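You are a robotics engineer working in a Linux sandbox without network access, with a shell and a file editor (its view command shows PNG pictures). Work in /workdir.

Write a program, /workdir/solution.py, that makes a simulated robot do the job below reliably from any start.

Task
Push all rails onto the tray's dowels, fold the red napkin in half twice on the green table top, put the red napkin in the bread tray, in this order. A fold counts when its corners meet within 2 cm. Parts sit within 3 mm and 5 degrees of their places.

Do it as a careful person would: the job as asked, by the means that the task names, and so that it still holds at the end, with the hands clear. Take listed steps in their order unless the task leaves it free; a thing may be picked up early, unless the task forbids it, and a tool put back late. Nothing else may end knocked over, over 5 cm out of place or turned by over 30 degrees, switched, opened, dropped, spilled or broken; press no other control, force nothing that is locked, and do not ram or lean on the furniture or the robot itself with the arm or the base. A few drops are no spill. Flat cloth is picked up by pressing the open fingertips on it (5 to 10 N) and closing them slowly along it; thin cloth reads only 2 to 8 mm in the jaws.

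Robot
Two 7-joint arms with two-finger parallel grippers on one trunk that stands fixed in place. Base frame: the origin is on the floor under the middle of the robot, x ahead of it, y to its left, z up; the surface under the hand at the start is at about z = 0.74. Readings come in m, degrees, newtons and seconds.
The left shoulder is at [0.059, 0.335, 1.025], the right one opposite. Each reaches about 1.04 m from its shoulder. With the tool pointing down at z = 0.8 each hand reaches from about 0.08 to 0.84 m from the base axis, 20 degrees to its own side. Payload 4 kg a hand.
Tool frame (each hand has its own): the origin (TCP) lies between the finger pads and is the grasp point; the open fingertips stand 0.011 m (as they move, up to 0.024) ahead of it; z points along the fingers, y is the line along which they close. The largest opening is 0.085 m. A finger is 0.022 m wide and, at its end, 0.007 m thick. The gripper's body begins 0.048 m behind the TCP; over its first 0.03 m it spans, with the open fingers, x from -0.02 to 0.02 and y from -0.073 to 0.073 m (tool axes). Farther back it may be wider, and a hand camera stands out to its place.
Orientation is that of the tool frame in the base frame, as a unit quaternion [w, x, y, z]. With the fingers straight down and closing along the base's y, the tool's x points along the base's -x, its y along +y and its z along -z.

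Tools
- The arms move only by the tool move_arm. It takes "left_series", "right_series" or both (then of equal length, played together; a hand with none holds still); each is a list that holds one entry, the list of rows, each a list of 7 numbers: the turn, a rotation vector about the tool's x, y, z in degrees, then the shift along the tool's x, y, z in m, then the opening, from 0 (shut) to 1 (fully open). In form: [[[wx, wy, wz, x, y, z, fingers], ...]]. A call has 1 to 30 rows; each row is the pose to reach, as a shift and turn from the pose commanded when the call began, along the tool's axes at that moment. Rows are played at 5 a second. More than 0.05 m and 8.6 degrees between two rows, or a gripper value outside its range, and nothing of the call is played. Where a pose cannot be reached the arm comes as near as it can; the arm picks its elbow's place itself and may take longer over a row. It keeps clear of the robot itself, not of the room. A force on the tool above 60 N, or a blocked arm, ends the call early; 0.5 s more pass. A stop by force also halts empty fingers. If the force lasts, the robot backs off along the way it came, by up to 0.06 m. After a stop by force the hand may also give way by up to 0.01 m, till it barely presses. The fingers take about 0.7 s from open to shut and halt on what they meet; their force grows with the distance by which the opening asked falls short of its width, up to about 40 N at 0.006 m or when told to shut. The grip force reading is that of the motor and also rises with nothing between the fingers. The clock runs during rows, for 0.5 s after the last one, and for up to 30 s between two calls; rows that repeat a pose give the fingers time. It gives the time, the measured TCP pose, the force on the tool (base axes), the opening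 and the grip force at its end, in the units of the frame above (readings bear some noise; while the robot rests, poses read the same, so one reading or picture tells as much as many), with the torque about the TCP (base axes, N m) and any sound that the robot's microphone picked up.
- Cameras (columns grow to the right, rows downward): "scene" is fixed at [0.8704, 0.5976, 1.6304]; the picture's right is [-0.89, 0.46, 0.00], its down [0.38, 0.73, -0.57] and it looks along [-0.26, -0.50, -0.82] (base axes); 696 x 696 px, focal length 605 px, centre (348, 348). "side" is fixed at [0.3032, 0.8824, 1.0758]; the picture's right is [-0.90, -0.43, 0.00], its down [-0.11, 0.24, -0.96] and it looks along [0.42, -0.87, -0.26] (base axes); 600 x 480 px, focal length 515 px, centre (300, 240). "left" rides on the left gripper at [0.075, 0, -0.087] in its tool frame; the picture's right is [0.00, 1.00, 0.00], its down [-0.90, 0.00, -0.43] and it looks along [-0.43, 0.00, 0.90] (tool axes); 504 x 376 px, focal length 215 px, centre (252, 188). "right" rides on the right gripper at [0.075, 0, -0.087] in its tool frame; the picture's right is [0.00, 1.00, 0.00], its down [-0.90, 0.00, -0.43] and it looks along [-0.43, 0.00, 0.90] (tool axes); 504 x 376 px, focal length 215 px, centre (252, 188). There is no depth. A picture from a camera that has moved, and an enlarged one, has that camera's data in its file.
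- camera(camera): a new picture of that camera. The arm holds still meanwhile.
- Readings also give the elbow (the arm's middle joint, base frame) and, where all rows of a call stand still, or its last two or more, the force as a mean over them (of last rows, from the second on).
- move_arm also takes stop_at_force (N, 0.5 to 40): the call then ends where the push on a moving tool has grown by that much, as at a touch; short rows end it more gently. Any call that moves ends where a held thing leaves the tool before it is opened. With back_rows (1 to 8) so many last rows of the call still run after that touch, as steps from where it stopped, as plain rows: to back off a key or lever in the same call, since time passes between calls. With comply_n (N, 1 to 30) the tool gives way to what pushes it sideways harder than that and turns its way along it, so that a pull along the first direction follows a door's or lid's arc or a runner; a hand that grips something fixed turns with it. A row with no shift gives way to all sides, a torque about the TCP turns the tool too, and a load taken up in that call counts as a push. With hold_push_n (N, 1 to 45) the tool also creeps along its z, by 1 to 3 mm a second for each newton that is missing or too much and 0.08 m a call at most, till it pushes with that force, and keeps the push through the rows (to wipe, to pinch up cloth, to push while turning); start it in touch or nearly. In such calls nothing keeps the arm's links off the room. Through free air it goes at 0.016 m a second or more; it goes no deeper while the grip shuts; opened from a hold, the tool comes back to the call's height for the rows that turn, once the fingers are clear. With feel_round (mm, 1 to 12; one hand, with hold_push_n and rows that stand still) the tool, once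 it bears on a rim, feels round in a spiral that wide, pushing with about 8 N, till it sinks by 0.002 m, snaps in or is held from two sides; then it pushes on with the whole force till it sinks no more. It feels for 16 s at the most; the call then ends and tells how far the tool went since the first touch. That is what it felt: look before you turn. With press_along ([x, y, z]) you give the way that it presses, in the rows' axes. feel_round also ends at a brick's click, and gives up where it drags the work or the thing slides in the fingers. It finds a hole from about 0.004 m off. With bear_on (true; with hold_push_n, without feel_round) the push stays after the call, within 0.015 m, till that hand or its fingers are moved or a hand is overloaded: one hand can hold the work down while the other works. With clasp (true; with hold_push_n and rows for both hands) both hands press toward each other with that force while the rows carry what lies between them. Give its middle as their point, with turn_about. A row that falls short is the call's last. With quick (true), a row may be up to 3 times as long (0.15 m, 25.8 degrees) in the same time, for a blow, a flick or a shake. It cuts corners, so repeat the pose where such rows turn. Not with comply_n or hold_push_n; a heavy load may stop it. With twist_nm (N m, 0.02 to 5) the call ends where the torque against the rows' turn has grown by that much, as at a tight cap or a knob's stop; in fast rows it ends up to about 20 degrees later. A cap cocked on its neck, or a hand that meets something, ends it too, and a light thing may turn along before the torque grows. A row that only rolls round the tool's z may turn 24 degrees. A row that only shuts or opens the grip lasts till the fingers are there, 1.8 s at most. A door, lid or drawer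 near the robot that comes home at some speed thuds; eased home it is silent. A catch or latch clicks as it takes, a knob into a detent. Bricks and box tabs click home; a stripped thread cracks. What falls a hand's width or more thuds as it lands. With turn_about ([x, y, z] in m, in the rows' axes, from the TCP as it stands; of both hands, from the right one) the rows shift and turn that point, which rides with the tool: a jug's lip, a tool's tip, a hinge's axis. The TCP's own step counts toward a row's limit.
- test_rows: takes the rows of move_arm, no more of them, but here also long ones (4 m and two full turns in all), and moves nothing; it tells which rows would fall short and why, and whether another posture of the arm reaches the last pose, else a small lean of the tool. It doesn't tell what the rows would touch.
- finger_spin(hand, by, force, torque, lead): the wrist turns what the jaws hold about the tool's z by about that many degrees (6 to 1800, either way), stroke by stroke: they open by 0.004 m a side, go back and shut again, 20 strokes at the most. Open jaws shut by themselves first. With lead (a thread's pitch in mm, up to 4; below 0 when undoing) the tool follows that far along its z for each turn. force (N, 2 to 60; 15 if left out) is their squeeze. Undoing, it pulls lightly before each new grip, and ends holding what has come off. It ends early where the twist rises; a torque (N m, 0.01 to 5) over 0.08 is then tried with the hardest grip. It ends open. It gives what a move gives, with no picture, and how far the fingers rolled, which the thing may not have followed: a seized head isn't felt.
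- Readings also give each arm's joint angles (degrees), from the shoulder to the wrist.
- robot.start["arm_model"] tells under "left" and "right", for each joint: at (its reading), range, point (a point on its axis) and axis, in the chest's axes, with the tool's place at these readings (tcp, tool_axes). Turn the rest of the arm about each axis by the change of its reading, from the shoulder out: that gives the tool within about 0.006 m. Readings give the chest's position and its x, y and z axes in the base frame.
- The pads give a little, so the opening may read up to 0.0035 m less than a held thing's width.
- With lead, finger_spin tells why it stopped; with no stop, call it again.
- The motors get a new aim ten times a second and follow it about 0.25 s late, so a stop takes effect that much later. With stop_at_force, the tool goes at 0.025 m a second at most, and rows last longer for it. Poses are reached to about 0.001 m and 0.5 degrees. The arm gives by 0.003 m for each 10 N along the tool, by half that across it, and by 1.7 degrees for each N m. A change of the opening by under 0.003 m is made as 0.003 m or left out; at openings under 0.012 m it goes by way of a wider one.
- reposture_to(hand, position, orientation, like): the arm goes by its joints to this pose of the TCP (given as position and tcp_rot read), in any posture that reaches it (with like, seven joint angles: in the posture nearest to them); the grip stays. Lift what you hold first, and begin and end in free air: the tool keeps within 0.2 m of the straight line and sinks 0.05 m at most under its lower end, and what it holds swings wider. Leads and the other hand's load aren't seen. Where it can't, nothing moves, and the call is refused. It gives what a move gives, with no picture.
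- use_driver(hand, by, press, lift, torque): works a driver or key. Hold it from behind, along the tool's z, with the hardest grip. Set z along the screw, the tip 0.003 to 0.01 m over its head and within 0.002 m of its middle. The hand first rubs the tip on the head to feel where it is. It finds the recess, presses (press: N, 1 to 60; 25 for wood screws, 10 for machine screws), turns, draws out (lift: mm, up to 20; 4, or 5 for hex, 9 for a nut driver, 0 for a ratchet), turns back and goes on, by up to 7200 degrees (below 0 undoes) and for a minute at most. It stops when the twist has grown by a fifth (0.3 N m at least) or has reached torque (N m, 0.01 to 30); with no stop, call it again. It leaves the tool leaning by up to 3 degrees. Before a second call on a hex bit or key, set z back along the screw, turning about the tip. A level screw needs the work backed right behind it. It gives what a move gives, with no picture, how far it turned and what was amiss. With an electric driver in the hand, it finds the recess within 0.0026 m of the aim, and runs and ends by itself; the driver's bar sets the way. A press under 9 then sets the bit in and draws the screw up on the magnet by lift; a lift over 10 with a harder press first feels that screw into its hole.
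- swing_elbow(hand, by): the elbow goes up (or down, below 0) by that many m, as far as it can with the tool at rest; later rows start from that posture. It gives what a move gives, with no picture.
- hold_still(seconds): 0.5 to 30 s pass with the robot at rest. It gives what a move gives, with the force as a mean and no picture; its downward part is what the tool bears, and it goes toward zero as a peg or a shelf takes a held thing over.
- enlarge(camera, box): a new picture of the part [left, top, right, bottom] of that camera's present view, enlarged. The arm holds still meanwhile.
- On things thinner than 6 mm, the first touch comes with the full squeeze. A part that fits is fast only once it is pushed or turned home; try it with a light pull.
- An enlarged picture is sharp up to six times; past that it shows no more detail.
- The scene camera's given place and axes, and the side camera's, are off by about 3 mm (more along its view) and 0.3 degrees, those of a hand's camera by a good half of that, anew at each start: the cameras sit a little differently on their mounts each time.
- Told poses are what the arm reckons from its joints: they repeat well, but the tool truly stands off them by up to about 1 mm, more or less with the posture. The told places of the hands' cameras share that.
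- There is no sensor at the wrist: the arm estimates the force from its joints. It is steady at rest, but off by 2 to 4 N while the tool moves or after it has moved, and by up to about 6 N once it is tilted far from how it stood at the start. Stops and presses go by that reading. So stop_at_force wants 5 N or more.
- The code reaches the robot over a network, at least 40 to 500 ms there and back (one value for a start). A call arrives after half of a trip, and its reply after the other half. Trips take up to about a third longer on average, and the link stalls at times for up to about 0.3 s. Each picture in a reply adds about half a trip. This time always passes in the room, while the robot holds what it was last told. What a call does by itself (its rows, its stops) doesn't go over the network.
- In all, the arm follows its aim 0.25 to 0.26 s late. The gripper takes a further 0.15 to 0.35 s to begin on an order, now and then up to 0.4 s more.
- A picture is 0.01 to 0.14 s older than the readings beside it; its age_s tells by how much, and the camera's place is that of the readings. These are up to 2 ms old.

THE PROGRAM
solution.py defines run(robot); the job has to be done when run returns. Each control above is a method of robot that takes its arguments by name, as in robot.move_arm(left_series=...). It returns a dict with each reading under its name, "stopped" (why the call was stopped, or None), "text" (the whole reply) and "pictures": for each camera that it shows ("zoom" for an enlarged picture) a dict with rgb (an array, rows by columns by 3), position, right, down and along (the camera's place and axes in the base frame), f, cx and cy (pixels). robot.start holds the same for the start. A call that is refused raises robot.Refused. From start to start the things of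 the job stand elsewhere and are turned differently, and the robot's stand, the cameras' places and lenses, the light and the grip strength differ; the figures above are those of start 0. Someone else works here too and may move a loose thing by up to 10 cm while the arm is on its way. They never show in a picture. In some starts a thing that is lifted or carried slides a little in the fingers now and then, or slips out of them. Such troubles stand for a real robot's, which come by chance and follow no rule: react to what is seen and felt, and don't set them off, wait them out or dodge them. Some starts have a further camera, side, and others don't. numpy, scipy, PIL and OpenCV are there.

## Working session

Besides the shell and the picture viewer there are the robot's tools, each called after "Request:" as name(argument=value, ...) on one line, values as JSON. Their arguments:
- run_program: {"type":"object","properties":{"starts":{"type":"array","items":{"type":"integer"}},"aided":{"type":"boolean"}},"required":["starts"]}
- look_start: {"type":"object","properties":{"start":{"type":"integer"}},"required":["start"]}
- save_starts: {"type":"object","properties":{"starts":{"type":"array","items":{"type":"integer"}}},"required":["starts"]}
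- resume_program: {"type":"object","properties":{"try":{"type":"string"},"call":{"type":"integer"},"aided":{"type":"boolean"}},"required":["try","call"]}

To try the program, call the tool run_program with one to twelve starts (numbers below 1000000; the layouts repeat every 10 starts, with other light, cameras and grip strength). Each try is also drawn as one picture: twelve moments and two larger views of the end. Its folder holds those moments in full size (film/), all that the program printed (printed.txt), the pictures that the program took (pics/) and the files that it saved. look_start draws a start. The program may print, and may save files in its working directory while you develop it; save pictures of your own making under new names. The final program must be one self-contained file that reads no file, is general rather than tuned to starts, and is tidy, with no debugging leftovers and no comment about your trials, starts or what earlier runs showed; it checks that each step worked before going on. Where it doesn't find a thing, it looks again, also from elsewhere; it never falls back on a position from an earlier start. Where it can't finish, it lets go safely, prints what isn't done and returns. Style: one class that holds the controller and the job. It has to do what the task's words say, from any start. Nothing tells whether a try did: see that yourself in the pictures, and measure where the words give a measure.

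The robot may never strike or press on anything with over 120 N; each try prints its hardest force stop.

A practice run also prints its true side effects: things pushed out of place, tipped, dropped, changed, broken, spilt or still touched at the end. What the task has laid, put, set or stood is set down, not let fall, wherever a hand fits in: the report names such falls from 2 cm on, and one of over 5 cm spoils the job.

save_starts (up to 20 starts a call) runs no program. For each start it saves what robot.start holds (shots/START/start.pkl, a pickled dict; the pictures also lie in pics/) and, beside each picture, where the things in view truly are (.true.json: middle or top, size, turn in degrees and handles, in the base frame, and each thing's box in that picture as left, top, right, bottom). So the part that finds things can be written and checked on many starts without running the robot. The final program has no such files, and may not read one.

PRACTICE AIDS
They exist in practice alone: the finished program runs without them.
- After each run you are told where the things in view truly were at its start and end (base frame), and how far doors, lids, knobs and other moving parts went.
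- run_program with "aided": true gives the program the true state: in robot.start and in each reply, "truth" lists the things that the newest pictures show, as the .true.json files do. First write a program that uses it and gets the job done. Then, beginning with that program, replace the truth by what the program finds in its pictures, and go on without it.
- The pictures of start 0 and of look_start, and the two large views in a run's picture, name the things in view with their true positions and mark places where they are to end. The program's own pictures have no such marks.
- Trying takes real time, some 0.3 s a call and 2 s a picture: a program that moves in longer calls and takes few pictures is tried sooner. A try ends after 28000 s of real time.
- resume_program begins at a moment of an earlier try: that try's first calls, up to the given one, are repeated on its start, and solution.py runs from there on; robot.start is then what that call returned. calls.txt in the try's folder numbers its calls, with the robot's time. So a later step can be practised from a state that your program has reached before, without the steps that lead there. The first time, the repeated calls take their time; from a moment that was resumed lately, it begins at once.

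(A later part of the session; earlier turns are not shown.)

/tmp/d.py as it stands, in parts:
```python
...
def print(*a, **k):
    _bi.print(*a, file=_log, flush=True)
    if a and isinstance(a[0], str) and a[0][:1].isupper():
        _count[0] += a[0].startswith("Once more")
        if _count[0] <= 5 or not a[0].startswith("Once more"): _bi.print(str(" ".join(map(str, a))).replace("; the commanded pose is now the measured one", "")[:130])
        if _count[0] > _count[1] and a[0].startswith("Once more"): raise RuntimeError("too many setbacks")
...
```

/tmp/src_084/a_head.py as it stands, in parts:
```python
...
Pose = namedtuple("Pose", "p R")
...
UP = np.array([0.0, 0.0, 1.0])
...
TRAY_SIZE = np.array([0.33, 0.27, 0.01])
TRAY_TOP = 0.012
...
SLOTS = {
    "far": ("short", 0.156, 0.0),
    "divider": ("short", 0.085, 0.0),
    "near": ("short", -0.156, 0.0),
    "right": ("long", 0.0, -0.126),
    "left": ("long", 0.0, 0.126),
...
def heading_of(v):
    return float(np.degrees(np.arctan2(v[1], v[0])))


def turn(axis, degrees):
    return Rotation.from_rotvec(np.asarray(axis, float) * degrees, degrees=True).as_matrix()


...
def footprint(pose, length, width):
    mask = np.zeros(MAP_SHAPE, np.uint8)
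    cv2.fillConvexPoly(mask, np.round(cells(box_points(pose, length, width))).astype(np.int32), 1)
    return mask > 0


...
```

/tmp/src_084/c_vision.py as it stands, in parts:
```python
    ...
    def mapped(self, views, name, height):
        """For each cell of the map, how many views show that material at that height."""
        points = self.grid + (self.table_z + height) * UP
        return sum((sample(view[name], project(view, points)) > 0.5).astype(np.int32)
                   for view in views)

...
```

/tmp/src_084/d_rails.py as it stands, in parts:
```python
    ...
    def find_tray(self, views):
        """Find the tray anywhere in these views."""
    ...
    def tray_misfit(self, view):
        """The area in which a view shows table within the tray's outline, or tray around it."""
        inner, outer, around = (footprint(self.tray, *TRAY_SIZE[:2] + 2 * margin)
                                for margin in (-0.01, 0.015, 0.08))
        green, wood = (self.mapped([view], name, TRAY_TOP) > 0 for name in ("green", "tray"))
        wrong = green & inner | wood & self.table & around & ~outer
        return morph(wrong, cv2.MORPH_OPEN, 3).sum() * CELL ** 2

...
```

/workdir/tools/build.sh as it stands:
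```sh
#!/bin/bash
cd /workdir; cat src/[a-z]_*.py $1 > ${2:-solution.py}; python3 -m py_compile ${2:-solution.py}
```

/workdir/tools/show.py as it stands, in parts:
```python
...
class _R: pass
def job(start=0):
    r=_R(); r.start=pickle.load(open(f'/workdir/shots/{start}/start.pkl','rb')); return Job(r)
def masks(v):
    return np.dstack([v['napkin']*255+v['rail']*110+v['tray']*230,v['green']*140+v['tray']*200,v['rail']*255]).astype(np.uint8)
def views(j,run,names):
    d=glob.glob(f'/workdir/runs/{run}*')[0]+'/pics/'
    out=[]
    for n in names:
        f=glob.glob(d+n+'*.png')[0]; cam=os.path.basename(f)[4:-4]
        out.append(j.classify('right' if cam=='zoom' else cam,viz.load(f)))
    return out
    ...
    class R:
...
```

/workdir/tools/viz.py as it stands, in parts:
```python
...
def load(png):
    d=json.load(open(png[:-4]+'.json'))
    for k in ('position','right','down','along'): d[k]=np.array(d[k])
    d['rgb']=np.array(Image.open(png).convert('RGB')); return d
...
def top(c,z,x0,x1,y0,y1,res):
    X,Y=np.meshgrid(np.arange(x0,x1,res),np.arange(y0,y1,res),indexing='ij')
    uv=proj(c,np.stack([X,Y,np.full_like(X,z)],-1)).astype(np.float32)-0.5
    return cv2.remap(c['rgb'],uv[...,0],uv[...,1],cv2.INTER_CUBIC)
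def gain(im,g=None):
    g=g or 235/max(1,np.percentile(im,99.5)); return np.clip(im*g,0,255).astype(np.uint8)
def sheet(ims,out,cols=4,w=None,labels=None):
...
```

View /workdir/runs/085_start214/film.png

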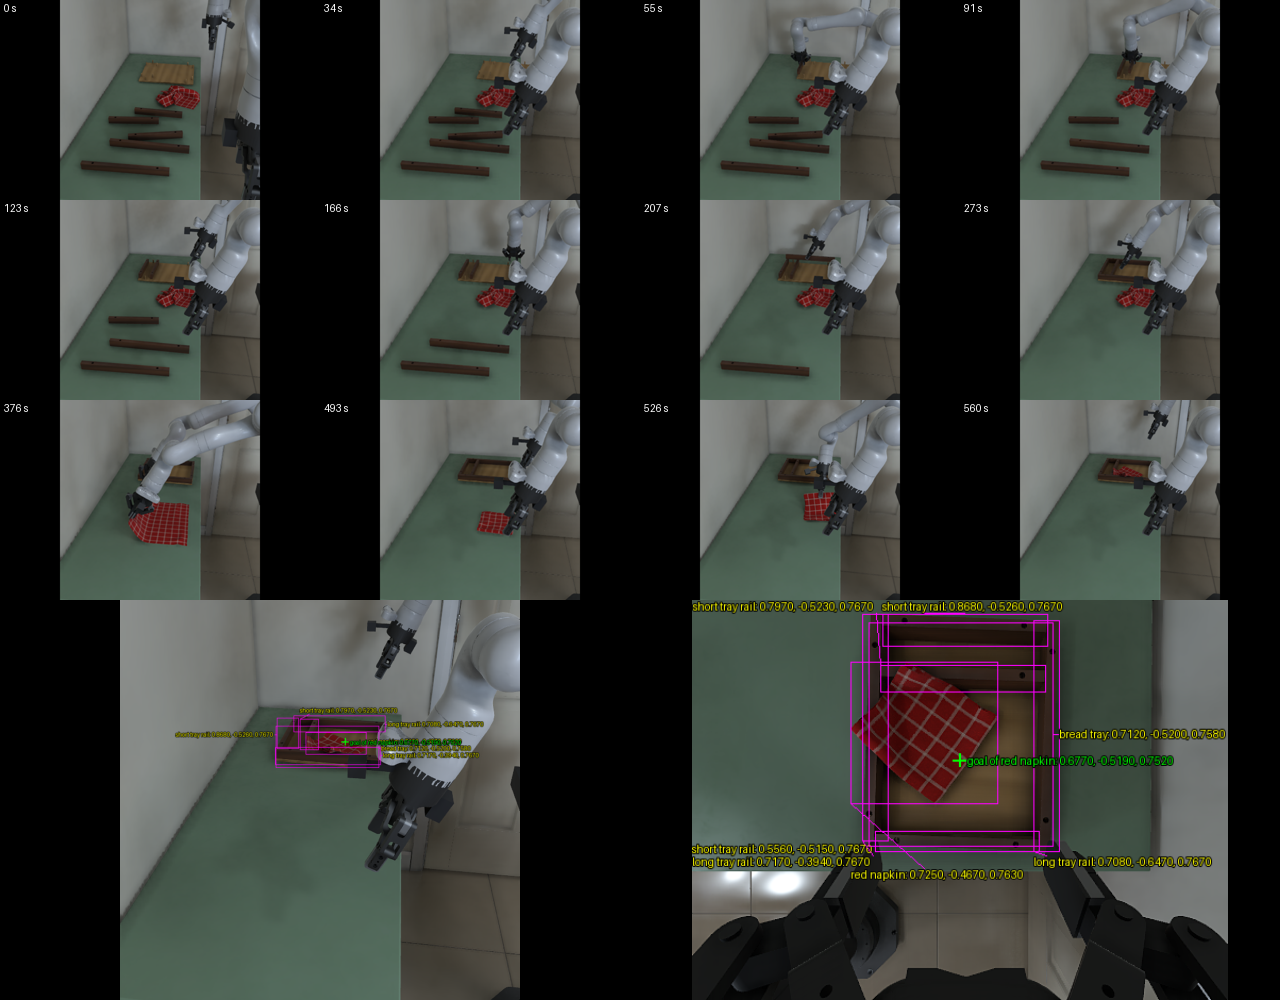

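```bash
cd /workdir; tools/build.sh "" /tmp/sol.py; python3 - <<'E'
import sys; sys.path.insert(0,'tools')
from show import *
j=job(0)
vs=views(j,'085_start214',['340','341'])
v4=views(j,'085_start204',['324','330','332','339','346','348','357','363'])
ims=[viz.gain(vs[0]['rgb'])[60:400,150:600],masks(vs[0])[60:400,150:600],viz.gain(vs[1]['rgb'])]+[viz.gain(v['rgb'])[:376,:504] if v['camera']!='scene' else viz.gain(v['rgb'])[60:436,100:604] for v in v4]
ims=[cv2.resize(np.ascontiguousarray(i),(504,376)) for i in ims]
viz.sheet(ims,'/tmp/m.png',4,None,['214 scene','mask','left','324','330','332','339','346','348','357','363'])
E
```

```text
(no output)
```

View /tmp/m.png

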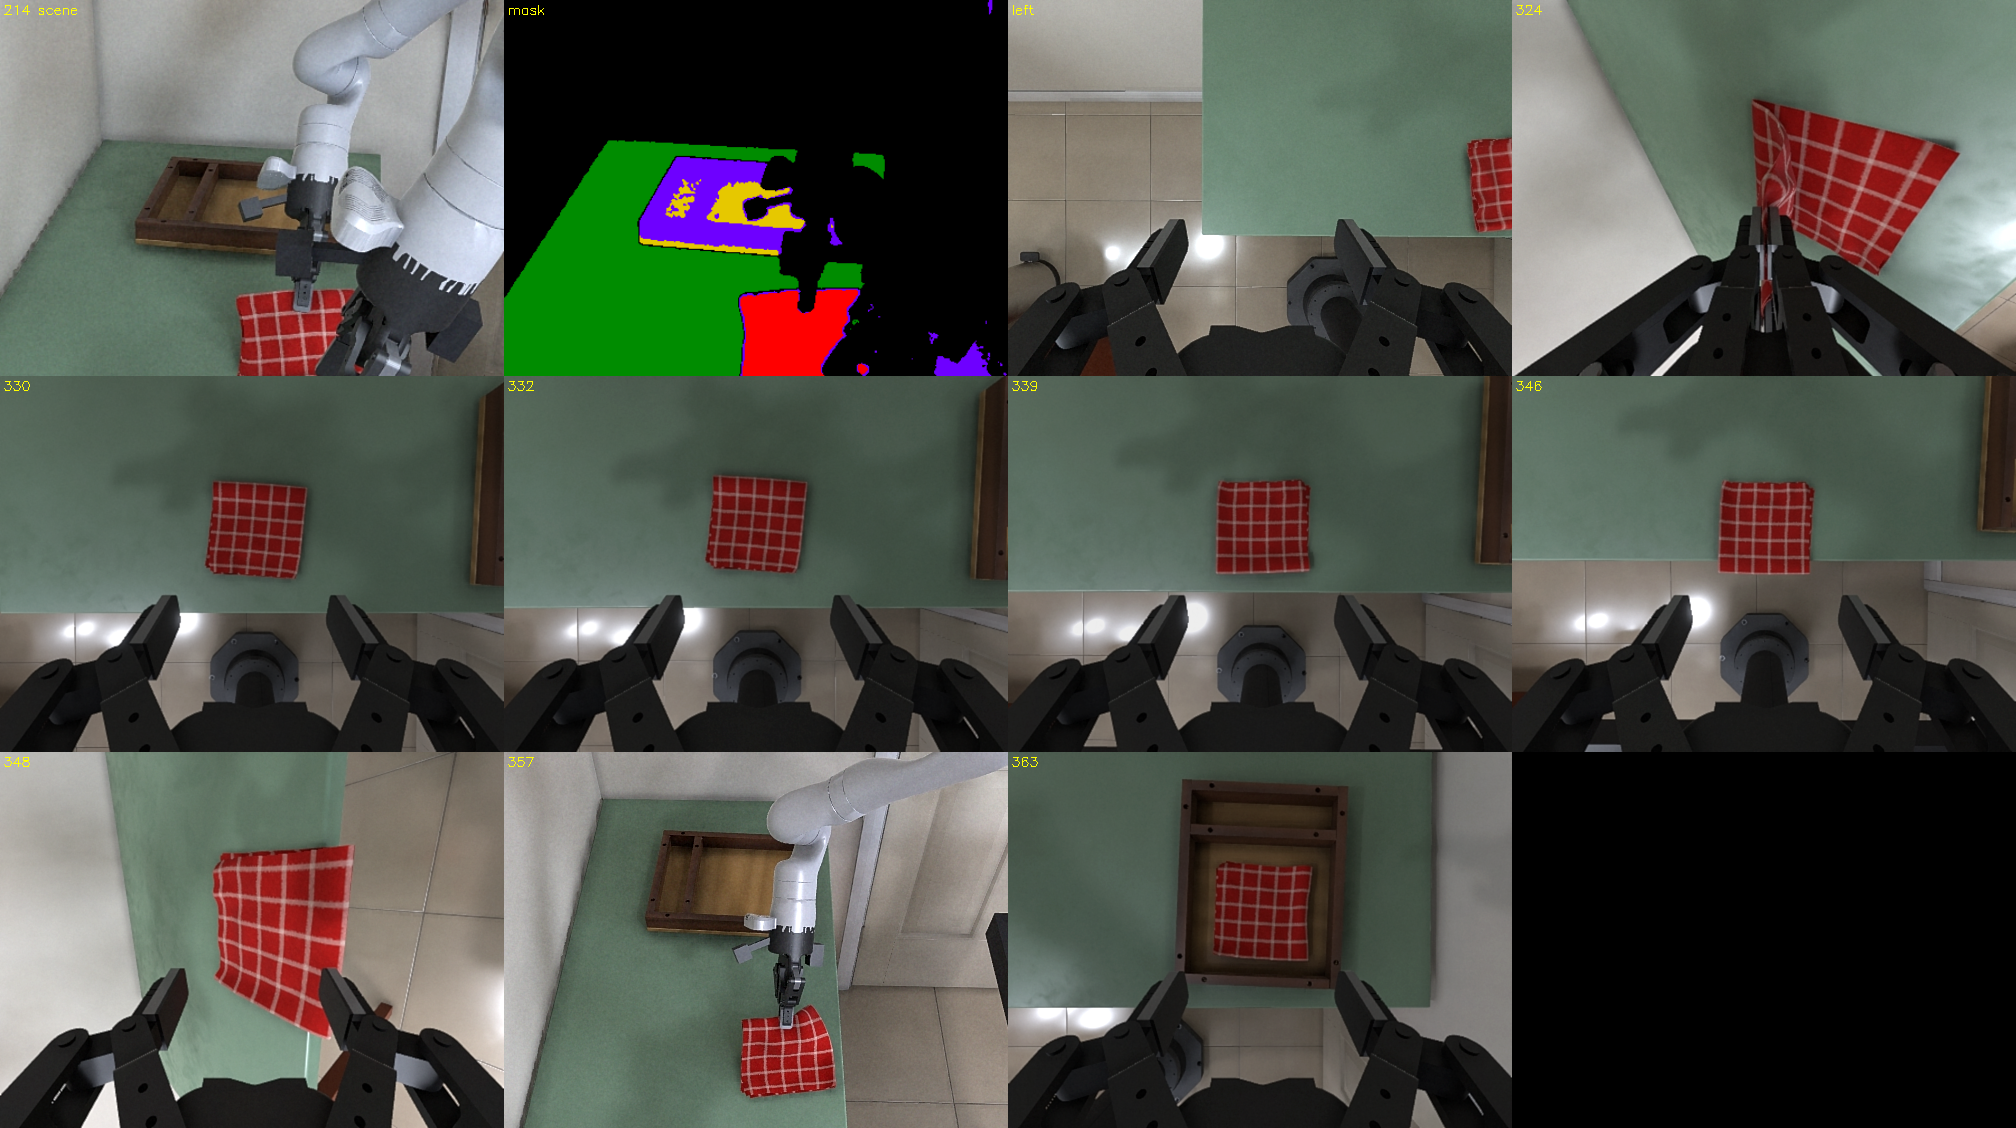

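```bash
cd /workdir; python3 - <<'E'
import sys; sys.path.insert(0,'tools')
from show import *
j=job(0)
j.table=footprint(Pose(np.array([0.765,-0.18,0.74]),np.eye(3)),0.53,1.3)
j.tray=Pose(np.array([0.712,-0.52,0.747]),turn(UP,-2)); j.seated=list(SLOTS)
vs=views(j,'085_start214',['340','341'])
print(j.tray_misfit(vs[0]), vs[0]['position'], vs[0]['along'])
d=[os.path.basename(f) for f in sorted(glob.glob('runs/085_start214/pics/*scene.png'))]; print(d)
for n in d:
    v=views(j,'085_start214',[n[:3]+'_scene'])[0]; print(n, j.tray_misfit(v), j.table_colour['scene'])
v=vs[0]
inner, outer, around = (footprint(j.tray, *TRAY_SIZE[:2] + 2 * m) for m in (-0.01, 0.015, 0.08))
green, wood = (j.mapped([v], n, TRAY_TOP) > 0 for n in ("green", "tray"))
im=np.dstack([wood*200+ (green&inner)*255, green*150, inner*120+outer*60]).astype(np.uint8)[80:380,100:400]
j.find_tray(vs); print(j.tray.p, heading_of(j.tray.R[:,0]))
out=[cv2.resize(im,(500,500))]
allp=sorted(glob.glob('runs/085_start204/pics/*right.png'))
names=[os.path.basename(f)[:3] for f in allp][-16:]; print(names)
lab=['214']
for n in names:
    v=viz.load(glob.glob(f'runs/085_start204/pics/{n}_right.png')[0])
    if v['along'][2]<-0.99 and v['position'][1]>-0.3:
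        im=np.ascontiguousarray(viz.gain(viz.top(v,0.742,0.46,0.9,-0.22,0.22,0.00088)))[::-1,::-1]; out.append(cv2.resize(np.ascontiguousarray(im),(500,500))); lab.append(n)
viz.sheet(out[:12],'/tmp/m.png',4,None,lab[:12])
E
```

```text
0.003424 [0.5589 0.9617 1.4575] [ 0.1135 -0.8402 -0.5302]
['000_scene.png', '008_scene.png', '031_scene.png', '060_scene.png', '100_scene.png', '114_scene.png', '140_scene.png', '179_scene.png', '217_scene.png', '340_scene.png', '353_scene.png']
000_scene.png 0.011831999999999999 [-0.20837927  0.13845205  4.424391  ]
008_scene.png 0.009496 [-0.20909214  0.13874292  4.4194303 ]
031_scene.png 0.026567999999999998 [-0.20891428  0.13853073  4.4200835 ]
060_scene.png 0.02448 [-0.2086947   0.13821507  4.4240108 ]
100_scene.png 0.004044 [-0.20983267  0.13836527  4.426918  ]
114_scene.png 0.004064 [-0.20986176  0.13813353  4.426255  ]
140_scene.png 0.004004 [-0.21064281  0.13795233  4.4371448 ]
179_scene.png 0.003988 [-0.21269059  0.1371131   4.4646225 ]
217_scene.png 0.003172 [-0.21522856  0.13645172  4.5058117 ]
340_scene.png 0.003424 [-0.21477032  0.1367569   4.5064607 ]
353_scene.png 0.003624 [-0.21552634  0.13603735  4.5009346 ]
[ 0.7551663  -0.48762497  0.747     ] -40.55255609953282
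['283', '286', '291', '293', '301', '307', '310', '321', '324', '330', '332', '339', '346', '348', '363', '365']
```

View /tmp/m.png

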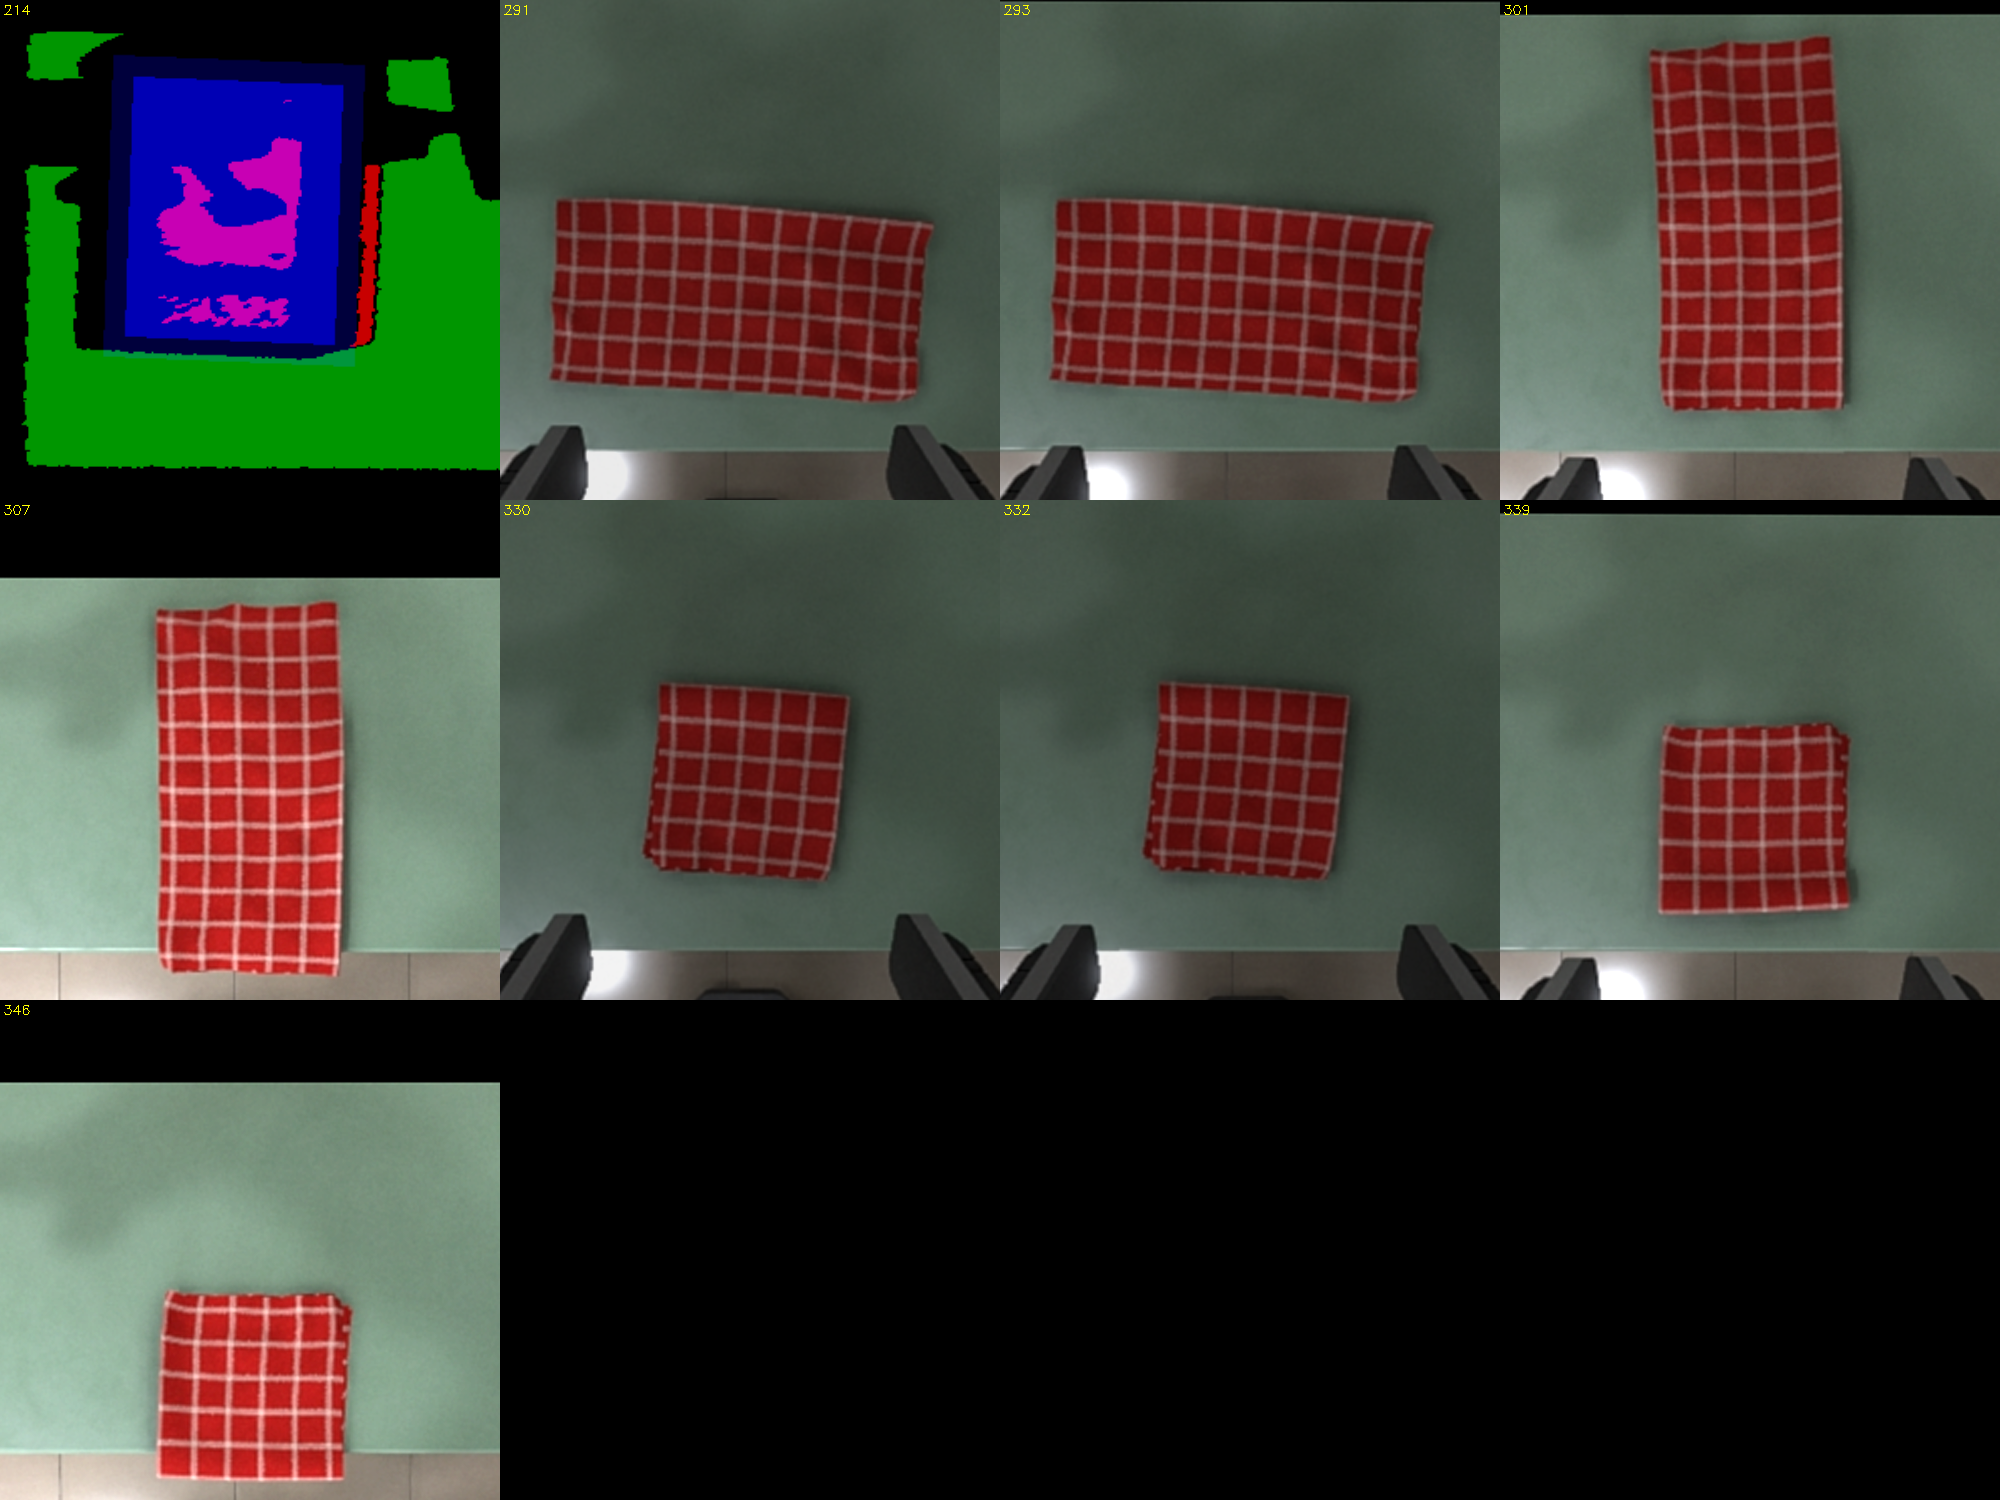

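```bash
cd /workdir; ls runs/085_start204/pics | grep png | tail -44 | head -32 | tr '\n' ' '; python3 - <<'E'
import sys; sys.path.insert(0,'tools')
from show import *
fs=sorted(glob.glob('runs/085_start204/pics/*.png'))[-40:-19]
fs=[f for f in fs if 'scene' not in f][-16:]
viz.sheet([viz.gain(viz.load(f)['rgb']) for f in fs],'/tmp/m.png',4,None,[os.path.basename(f) for f in fs])
E
```

```text
163_left.png 173_right.png 178_zoom.png 180_zoom.png 181_right.png 197_right.png 199_right.png 201_right.png 203_left.png 205_right.png 206_scene.png 208_right.png 210_left.png 213_right.png 229_right.png 238_right.png 241_left.png 244_right.png 262_right.png 269_right.png 272_left.png 273_right.png 282_left.png 283_right.png 285_left.png 286_right.png 291_right.png 293_right.png 301_right.png 307_right.png 309_left.png 310_right.png 
```

View /tmp/m.png

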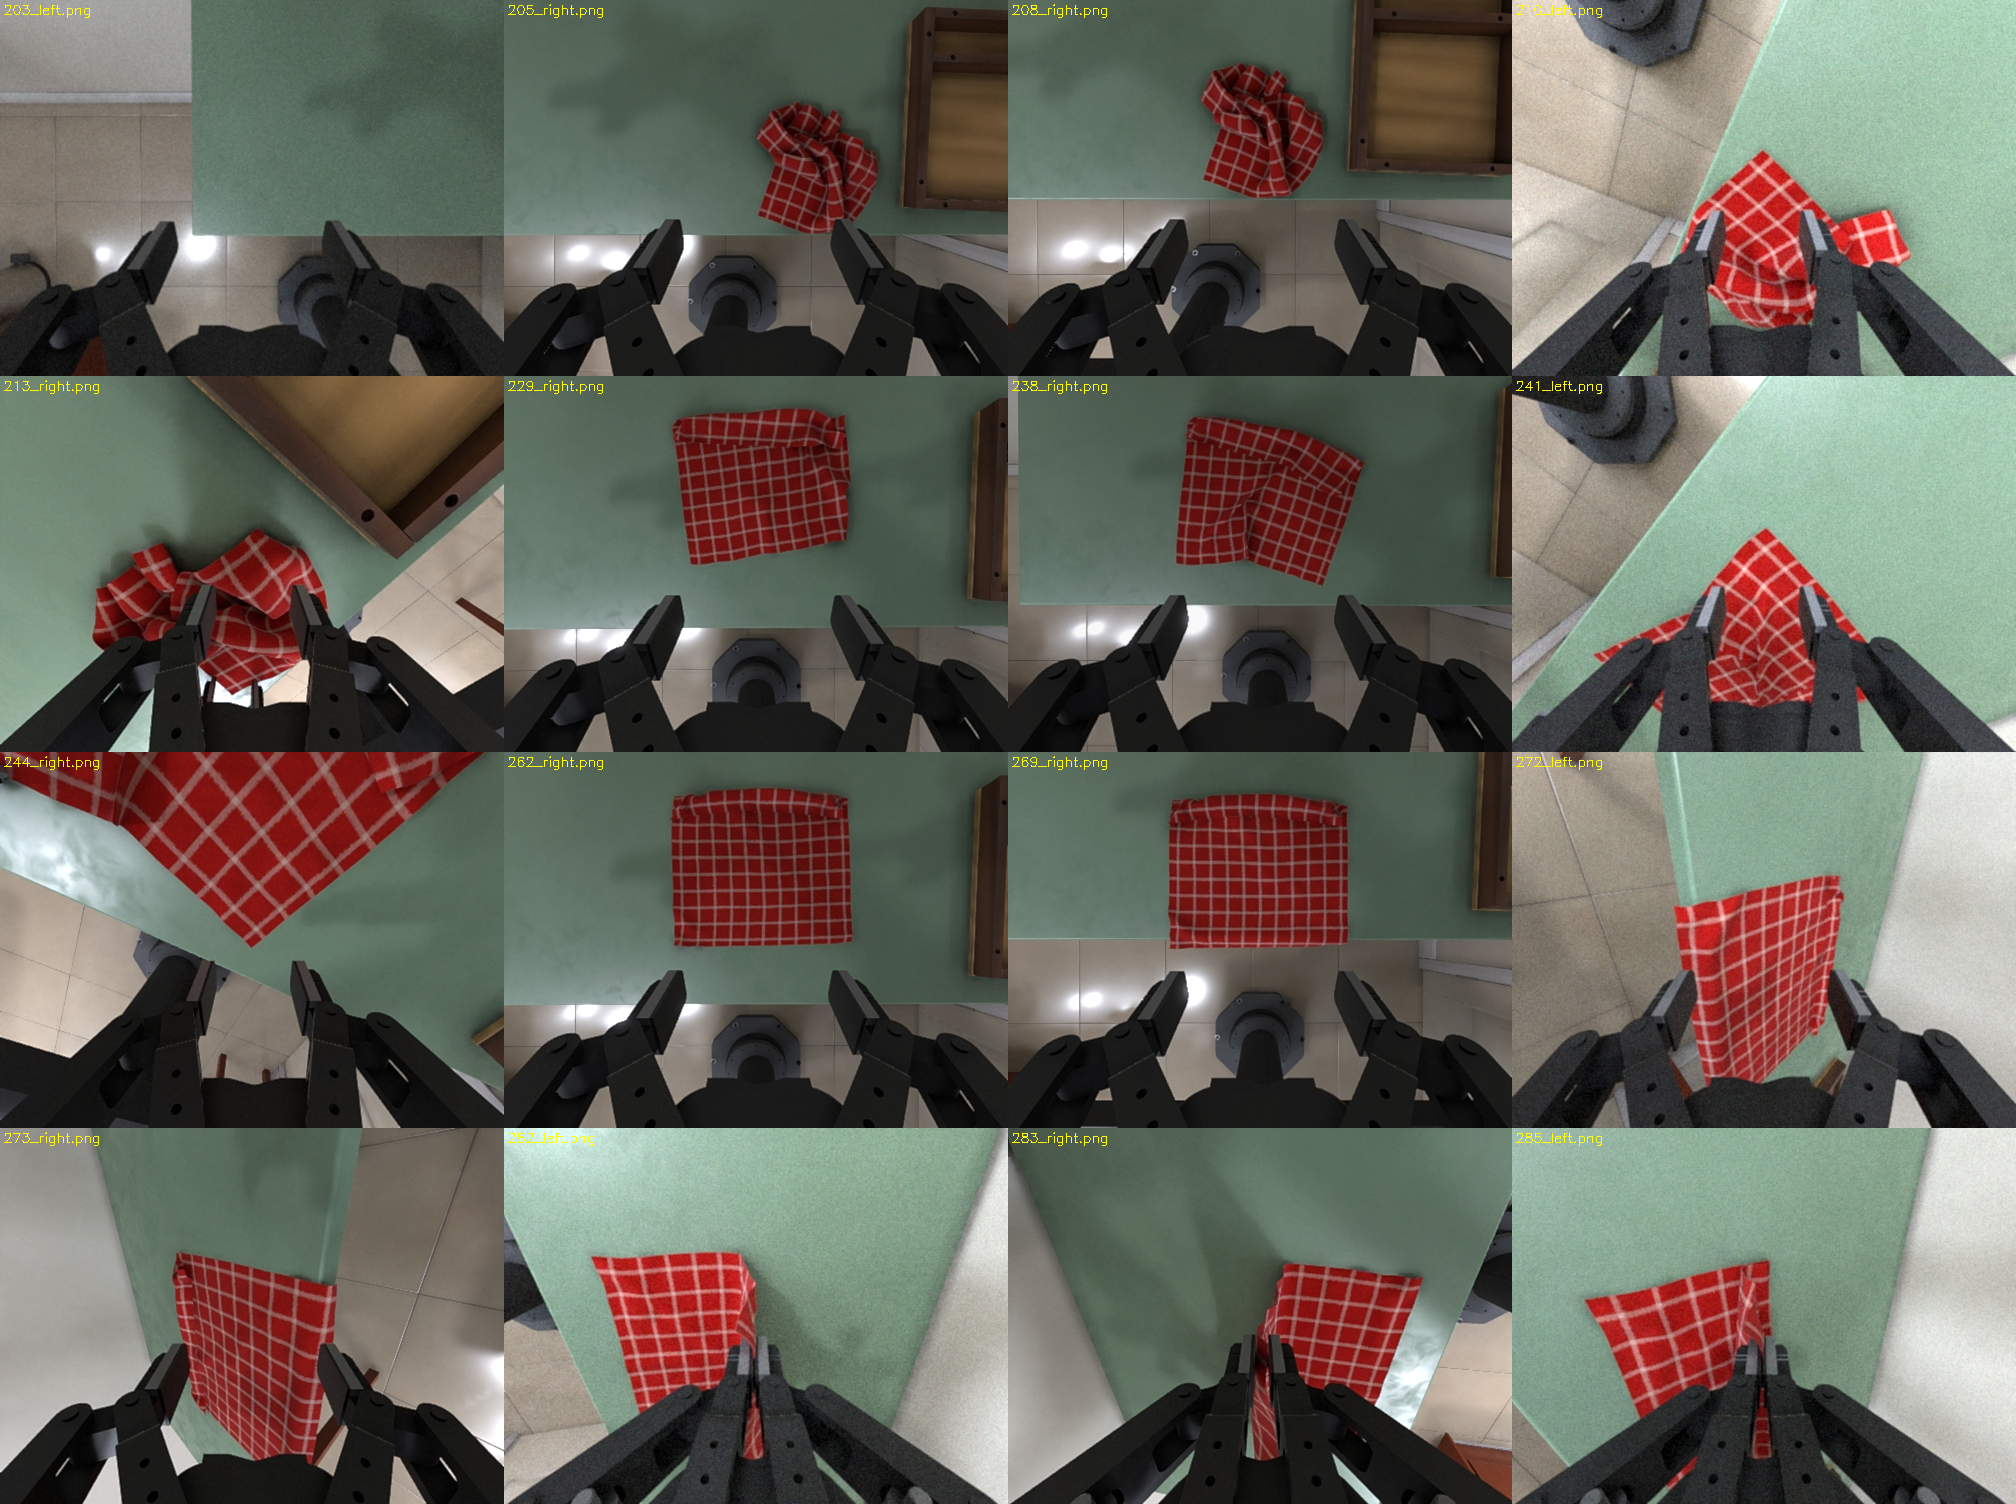

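```bash
cd /workdir; cat > tools/stats.py <<'E'
"""tools/stats.py RUNS...: scoop gaps and corner offsets after folds and at the end"""
import sys,re,ast,glob,os,numpy as np
np.set_printoptions(precision=1,suppress=True,linewidth=200)
F2=[];END=[]
for d in sorted(sum([glob.glob(f'/workdir/runs/{r}*') for r in sys.argv[1:]],[])):
    L=open(d+'/log.txt').read().split('\n'); out=[]; 
    for i,l in enumerate(L):
        m=re.match(r'     gaps \[(.*?)\]',l)
        if m and any('> scoop' in x for x in L[max(0,i-12):i]): out.append('g'+'/'.join('%.1f'%(float(x)*1000) for x in m[1].split(',') if float(x)<0.05))
        if l.startswith('  < view_napkin'):
            folds=int(L[i+1].split()[-1]); c=np.array(ast.literal_eval(re.search(r'(\[\[.*\]\])',L[i+2])[1]),float)
            D=np.linalg.norm(c[:,None]-c,axis=-1)
            if folds==0:
                out.append('F1:%s'%np.sort(D[np.triu_indices(4,1)])[:2].round().astype(int))
            else:
                o=np.argsort(c[:,2]+0); 
                out.append('F2:%d'%D.max()); f2=c
    ends=[l for l in L if 'napkin [[' in l]
    c=np.array(ast.literal_eval(re.search(r'(\[\[.*\]\])',ends[-1])[1]),float); D=np.linalg.norm(c[:,None]-c,axis=-1)
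    # pairs of the first fold are the two pairs with the least distance
    best=min([((0,1),(2,3)),((0,2),(1,3)),((0,3),(1,2))],key=lambda q:abs(f2[q[0][0],2]-f2[q[0][1],2])+abs(f2[q[1][0],2]-f2[q[1][1],2]))
    lo,hi=sorted(best,key=lambda q:f2[list(q),2].mean())
    a=(f2[list(hi)].mean(0)-f2[list(lo)].mean(0))[:2]; b=(c[list(hi)].mean(0)-c[list(lo)].mean(0))[:2]
    if D.max()<30: F2.append(a); END.append(b)
    print(os.path.basename(d)[:12].ljust(12),' '.join(out),'end:%d'%D.max(),'top-low',a,b)
print('F2',np.mean(F2,0),np.std(F2,0),'END',np.mean(END,0),np.std(END,0))
E
python3 tools/stats.py 081 084
```

```text
081_start100 g1.5/1.5 F1:[4 4] g1.9/1.9 F2:7 g2.7 end:8 top-low [-2.  -2.5] [-4.5  1. ]
081_start101 g1.6/1.6 F1:[1 4] g1.9/1.9 F2:7 g2.9 end:8 top-low [-4.  -4.5] [-5.   1.5]
081_start102 g1.6/1.6 F1:[2 7] g1.9/1.9 F2:7 g2.9 end:10 top-low [-4. -4.] [-6.   4.5]
081_start103 g1.6/1.6 F1:[3 3] g2.0/2.0 F2:8 g2.4 end:8 top-low [ 0.  -0.5] [-1.   1.5]
081_start104 g1.5/1.5 F1:[3 3] g1.9/1.9 F2:14 g2.3 end:12 top-low [-3.5 -7.5] [-8.  3.]
081_start105 g1.4/1.4 F1:[2 4] g2.2/2.2 F2:10 g2.9 end:11 top-low [-4. -7.] [-8.   3.5]
081_start106 g1.5/1.5 F1:[3 7] g2.0/2.0 F2:9 end:7 top-low [-5.5 -3.5] [4.5 3. ]
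081_start107 g1.6/1.6 F1:[3 7] g1.9/1.9 F2:9 g3.2 end:7 top-low [-1.5 -4.5] [-3.5  1. ]
081_start108 g1.5/1.5 F1:[1 3] g2.0/2.0 F2:9 g2.7 end:10 top-low [-3. -6.] [-7.  4.]
081_start109 g1.6/1.6 F1:[2 4] g2.0/2.0 F2:6 g3.1 end:7 top-low [0.5 0.5] [ 0.5 -3. ]
081_start114 g1.5/1.5 F1:[1 3] g2.1/2.1 F2:7 g2.5 end:4 top-low [-2. -5.] [-3.  -0.5]
081_start116 g1.5/1.5 F1:[2 2] g2.1/2.1 F2:7 end:6 top-low [-6.5 -3. ] [5.5 3. ]
084_start120 g1.7/1.7 F1:[4 4] g2.0/2.0 F2:9 g2.8 end:10 top-low [-5. -4.] [-6.  5.]
084_start121 g1.8/1.8 F1:[2 3] g2.1/2.1 F2:6 g2.8 end:8 top-low [-2.5 -3.5] [-5.   3.5]
084_start122 g1.6/1.6 F1:[4 4] g1.9/1.9 F2:10 g11.2 end:14 top-low [-5.5 -5.5] [-8.5  5. ]
084_start123 g1.6/1.6 F1:[3 4] g1.9/1.9 g1.6/1.6 F1:[3 4] g1.9/1.9 F2:13 g3.2 end:13 top-low [1.  0.5] [0. 0.]
084_start124 g1.6/1.6 F1:[3 8] g2.0/2.0 F2:9 g2.4 end:9 top-low [-5.  -5.5] [-5.5  4.5]
084_start125 g1.6/1.6 F1:[3 3] g1.9/1.9 F2:10 g3.2 end:13 top-low [-6. -5.] [-8.  5.]
084_start126 g1.6/1.6 F1:[4 5] g2.0/2.0 F2:12 g2.7 end:9 top-low [-8.5 -7.5] [-6.5  5. ]
084_start127 g1.7/1.7 F1:[1 4] g2.0/2.0 F2:6 g2.7 end:8 top-low [-2. -4.] [-4.5  1. ]
084_start128 g1.7/1.7 F1:[2 2] g2.0/2.0 F2:10 g2.9 end:5 top-low [-6.  0.] [0. 1.]
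084_start129 g1.6/1.6 F1:[1 4] g2.0/2.0 F2:6 g2.9 end:7 top-low [ 0.  -4.5] [-4.5  1.5]
084_start134 g1.6/1.6 F1:[2 7] g2.0/2.0 F2:12 g2.4 end:4 top-low [-7. -4.] [-1.   1.5]
084_start136 g1.5/1.5 F1:[3 4] g2.1/2.1 F2:11 g2.9 end:9 top-low [-9.5 -1. ] [-3.5  5.5]
F2 [-3.8 -3.8] [2.7 2.3] END [-3.7  2.5] [3.7 2.1]
```

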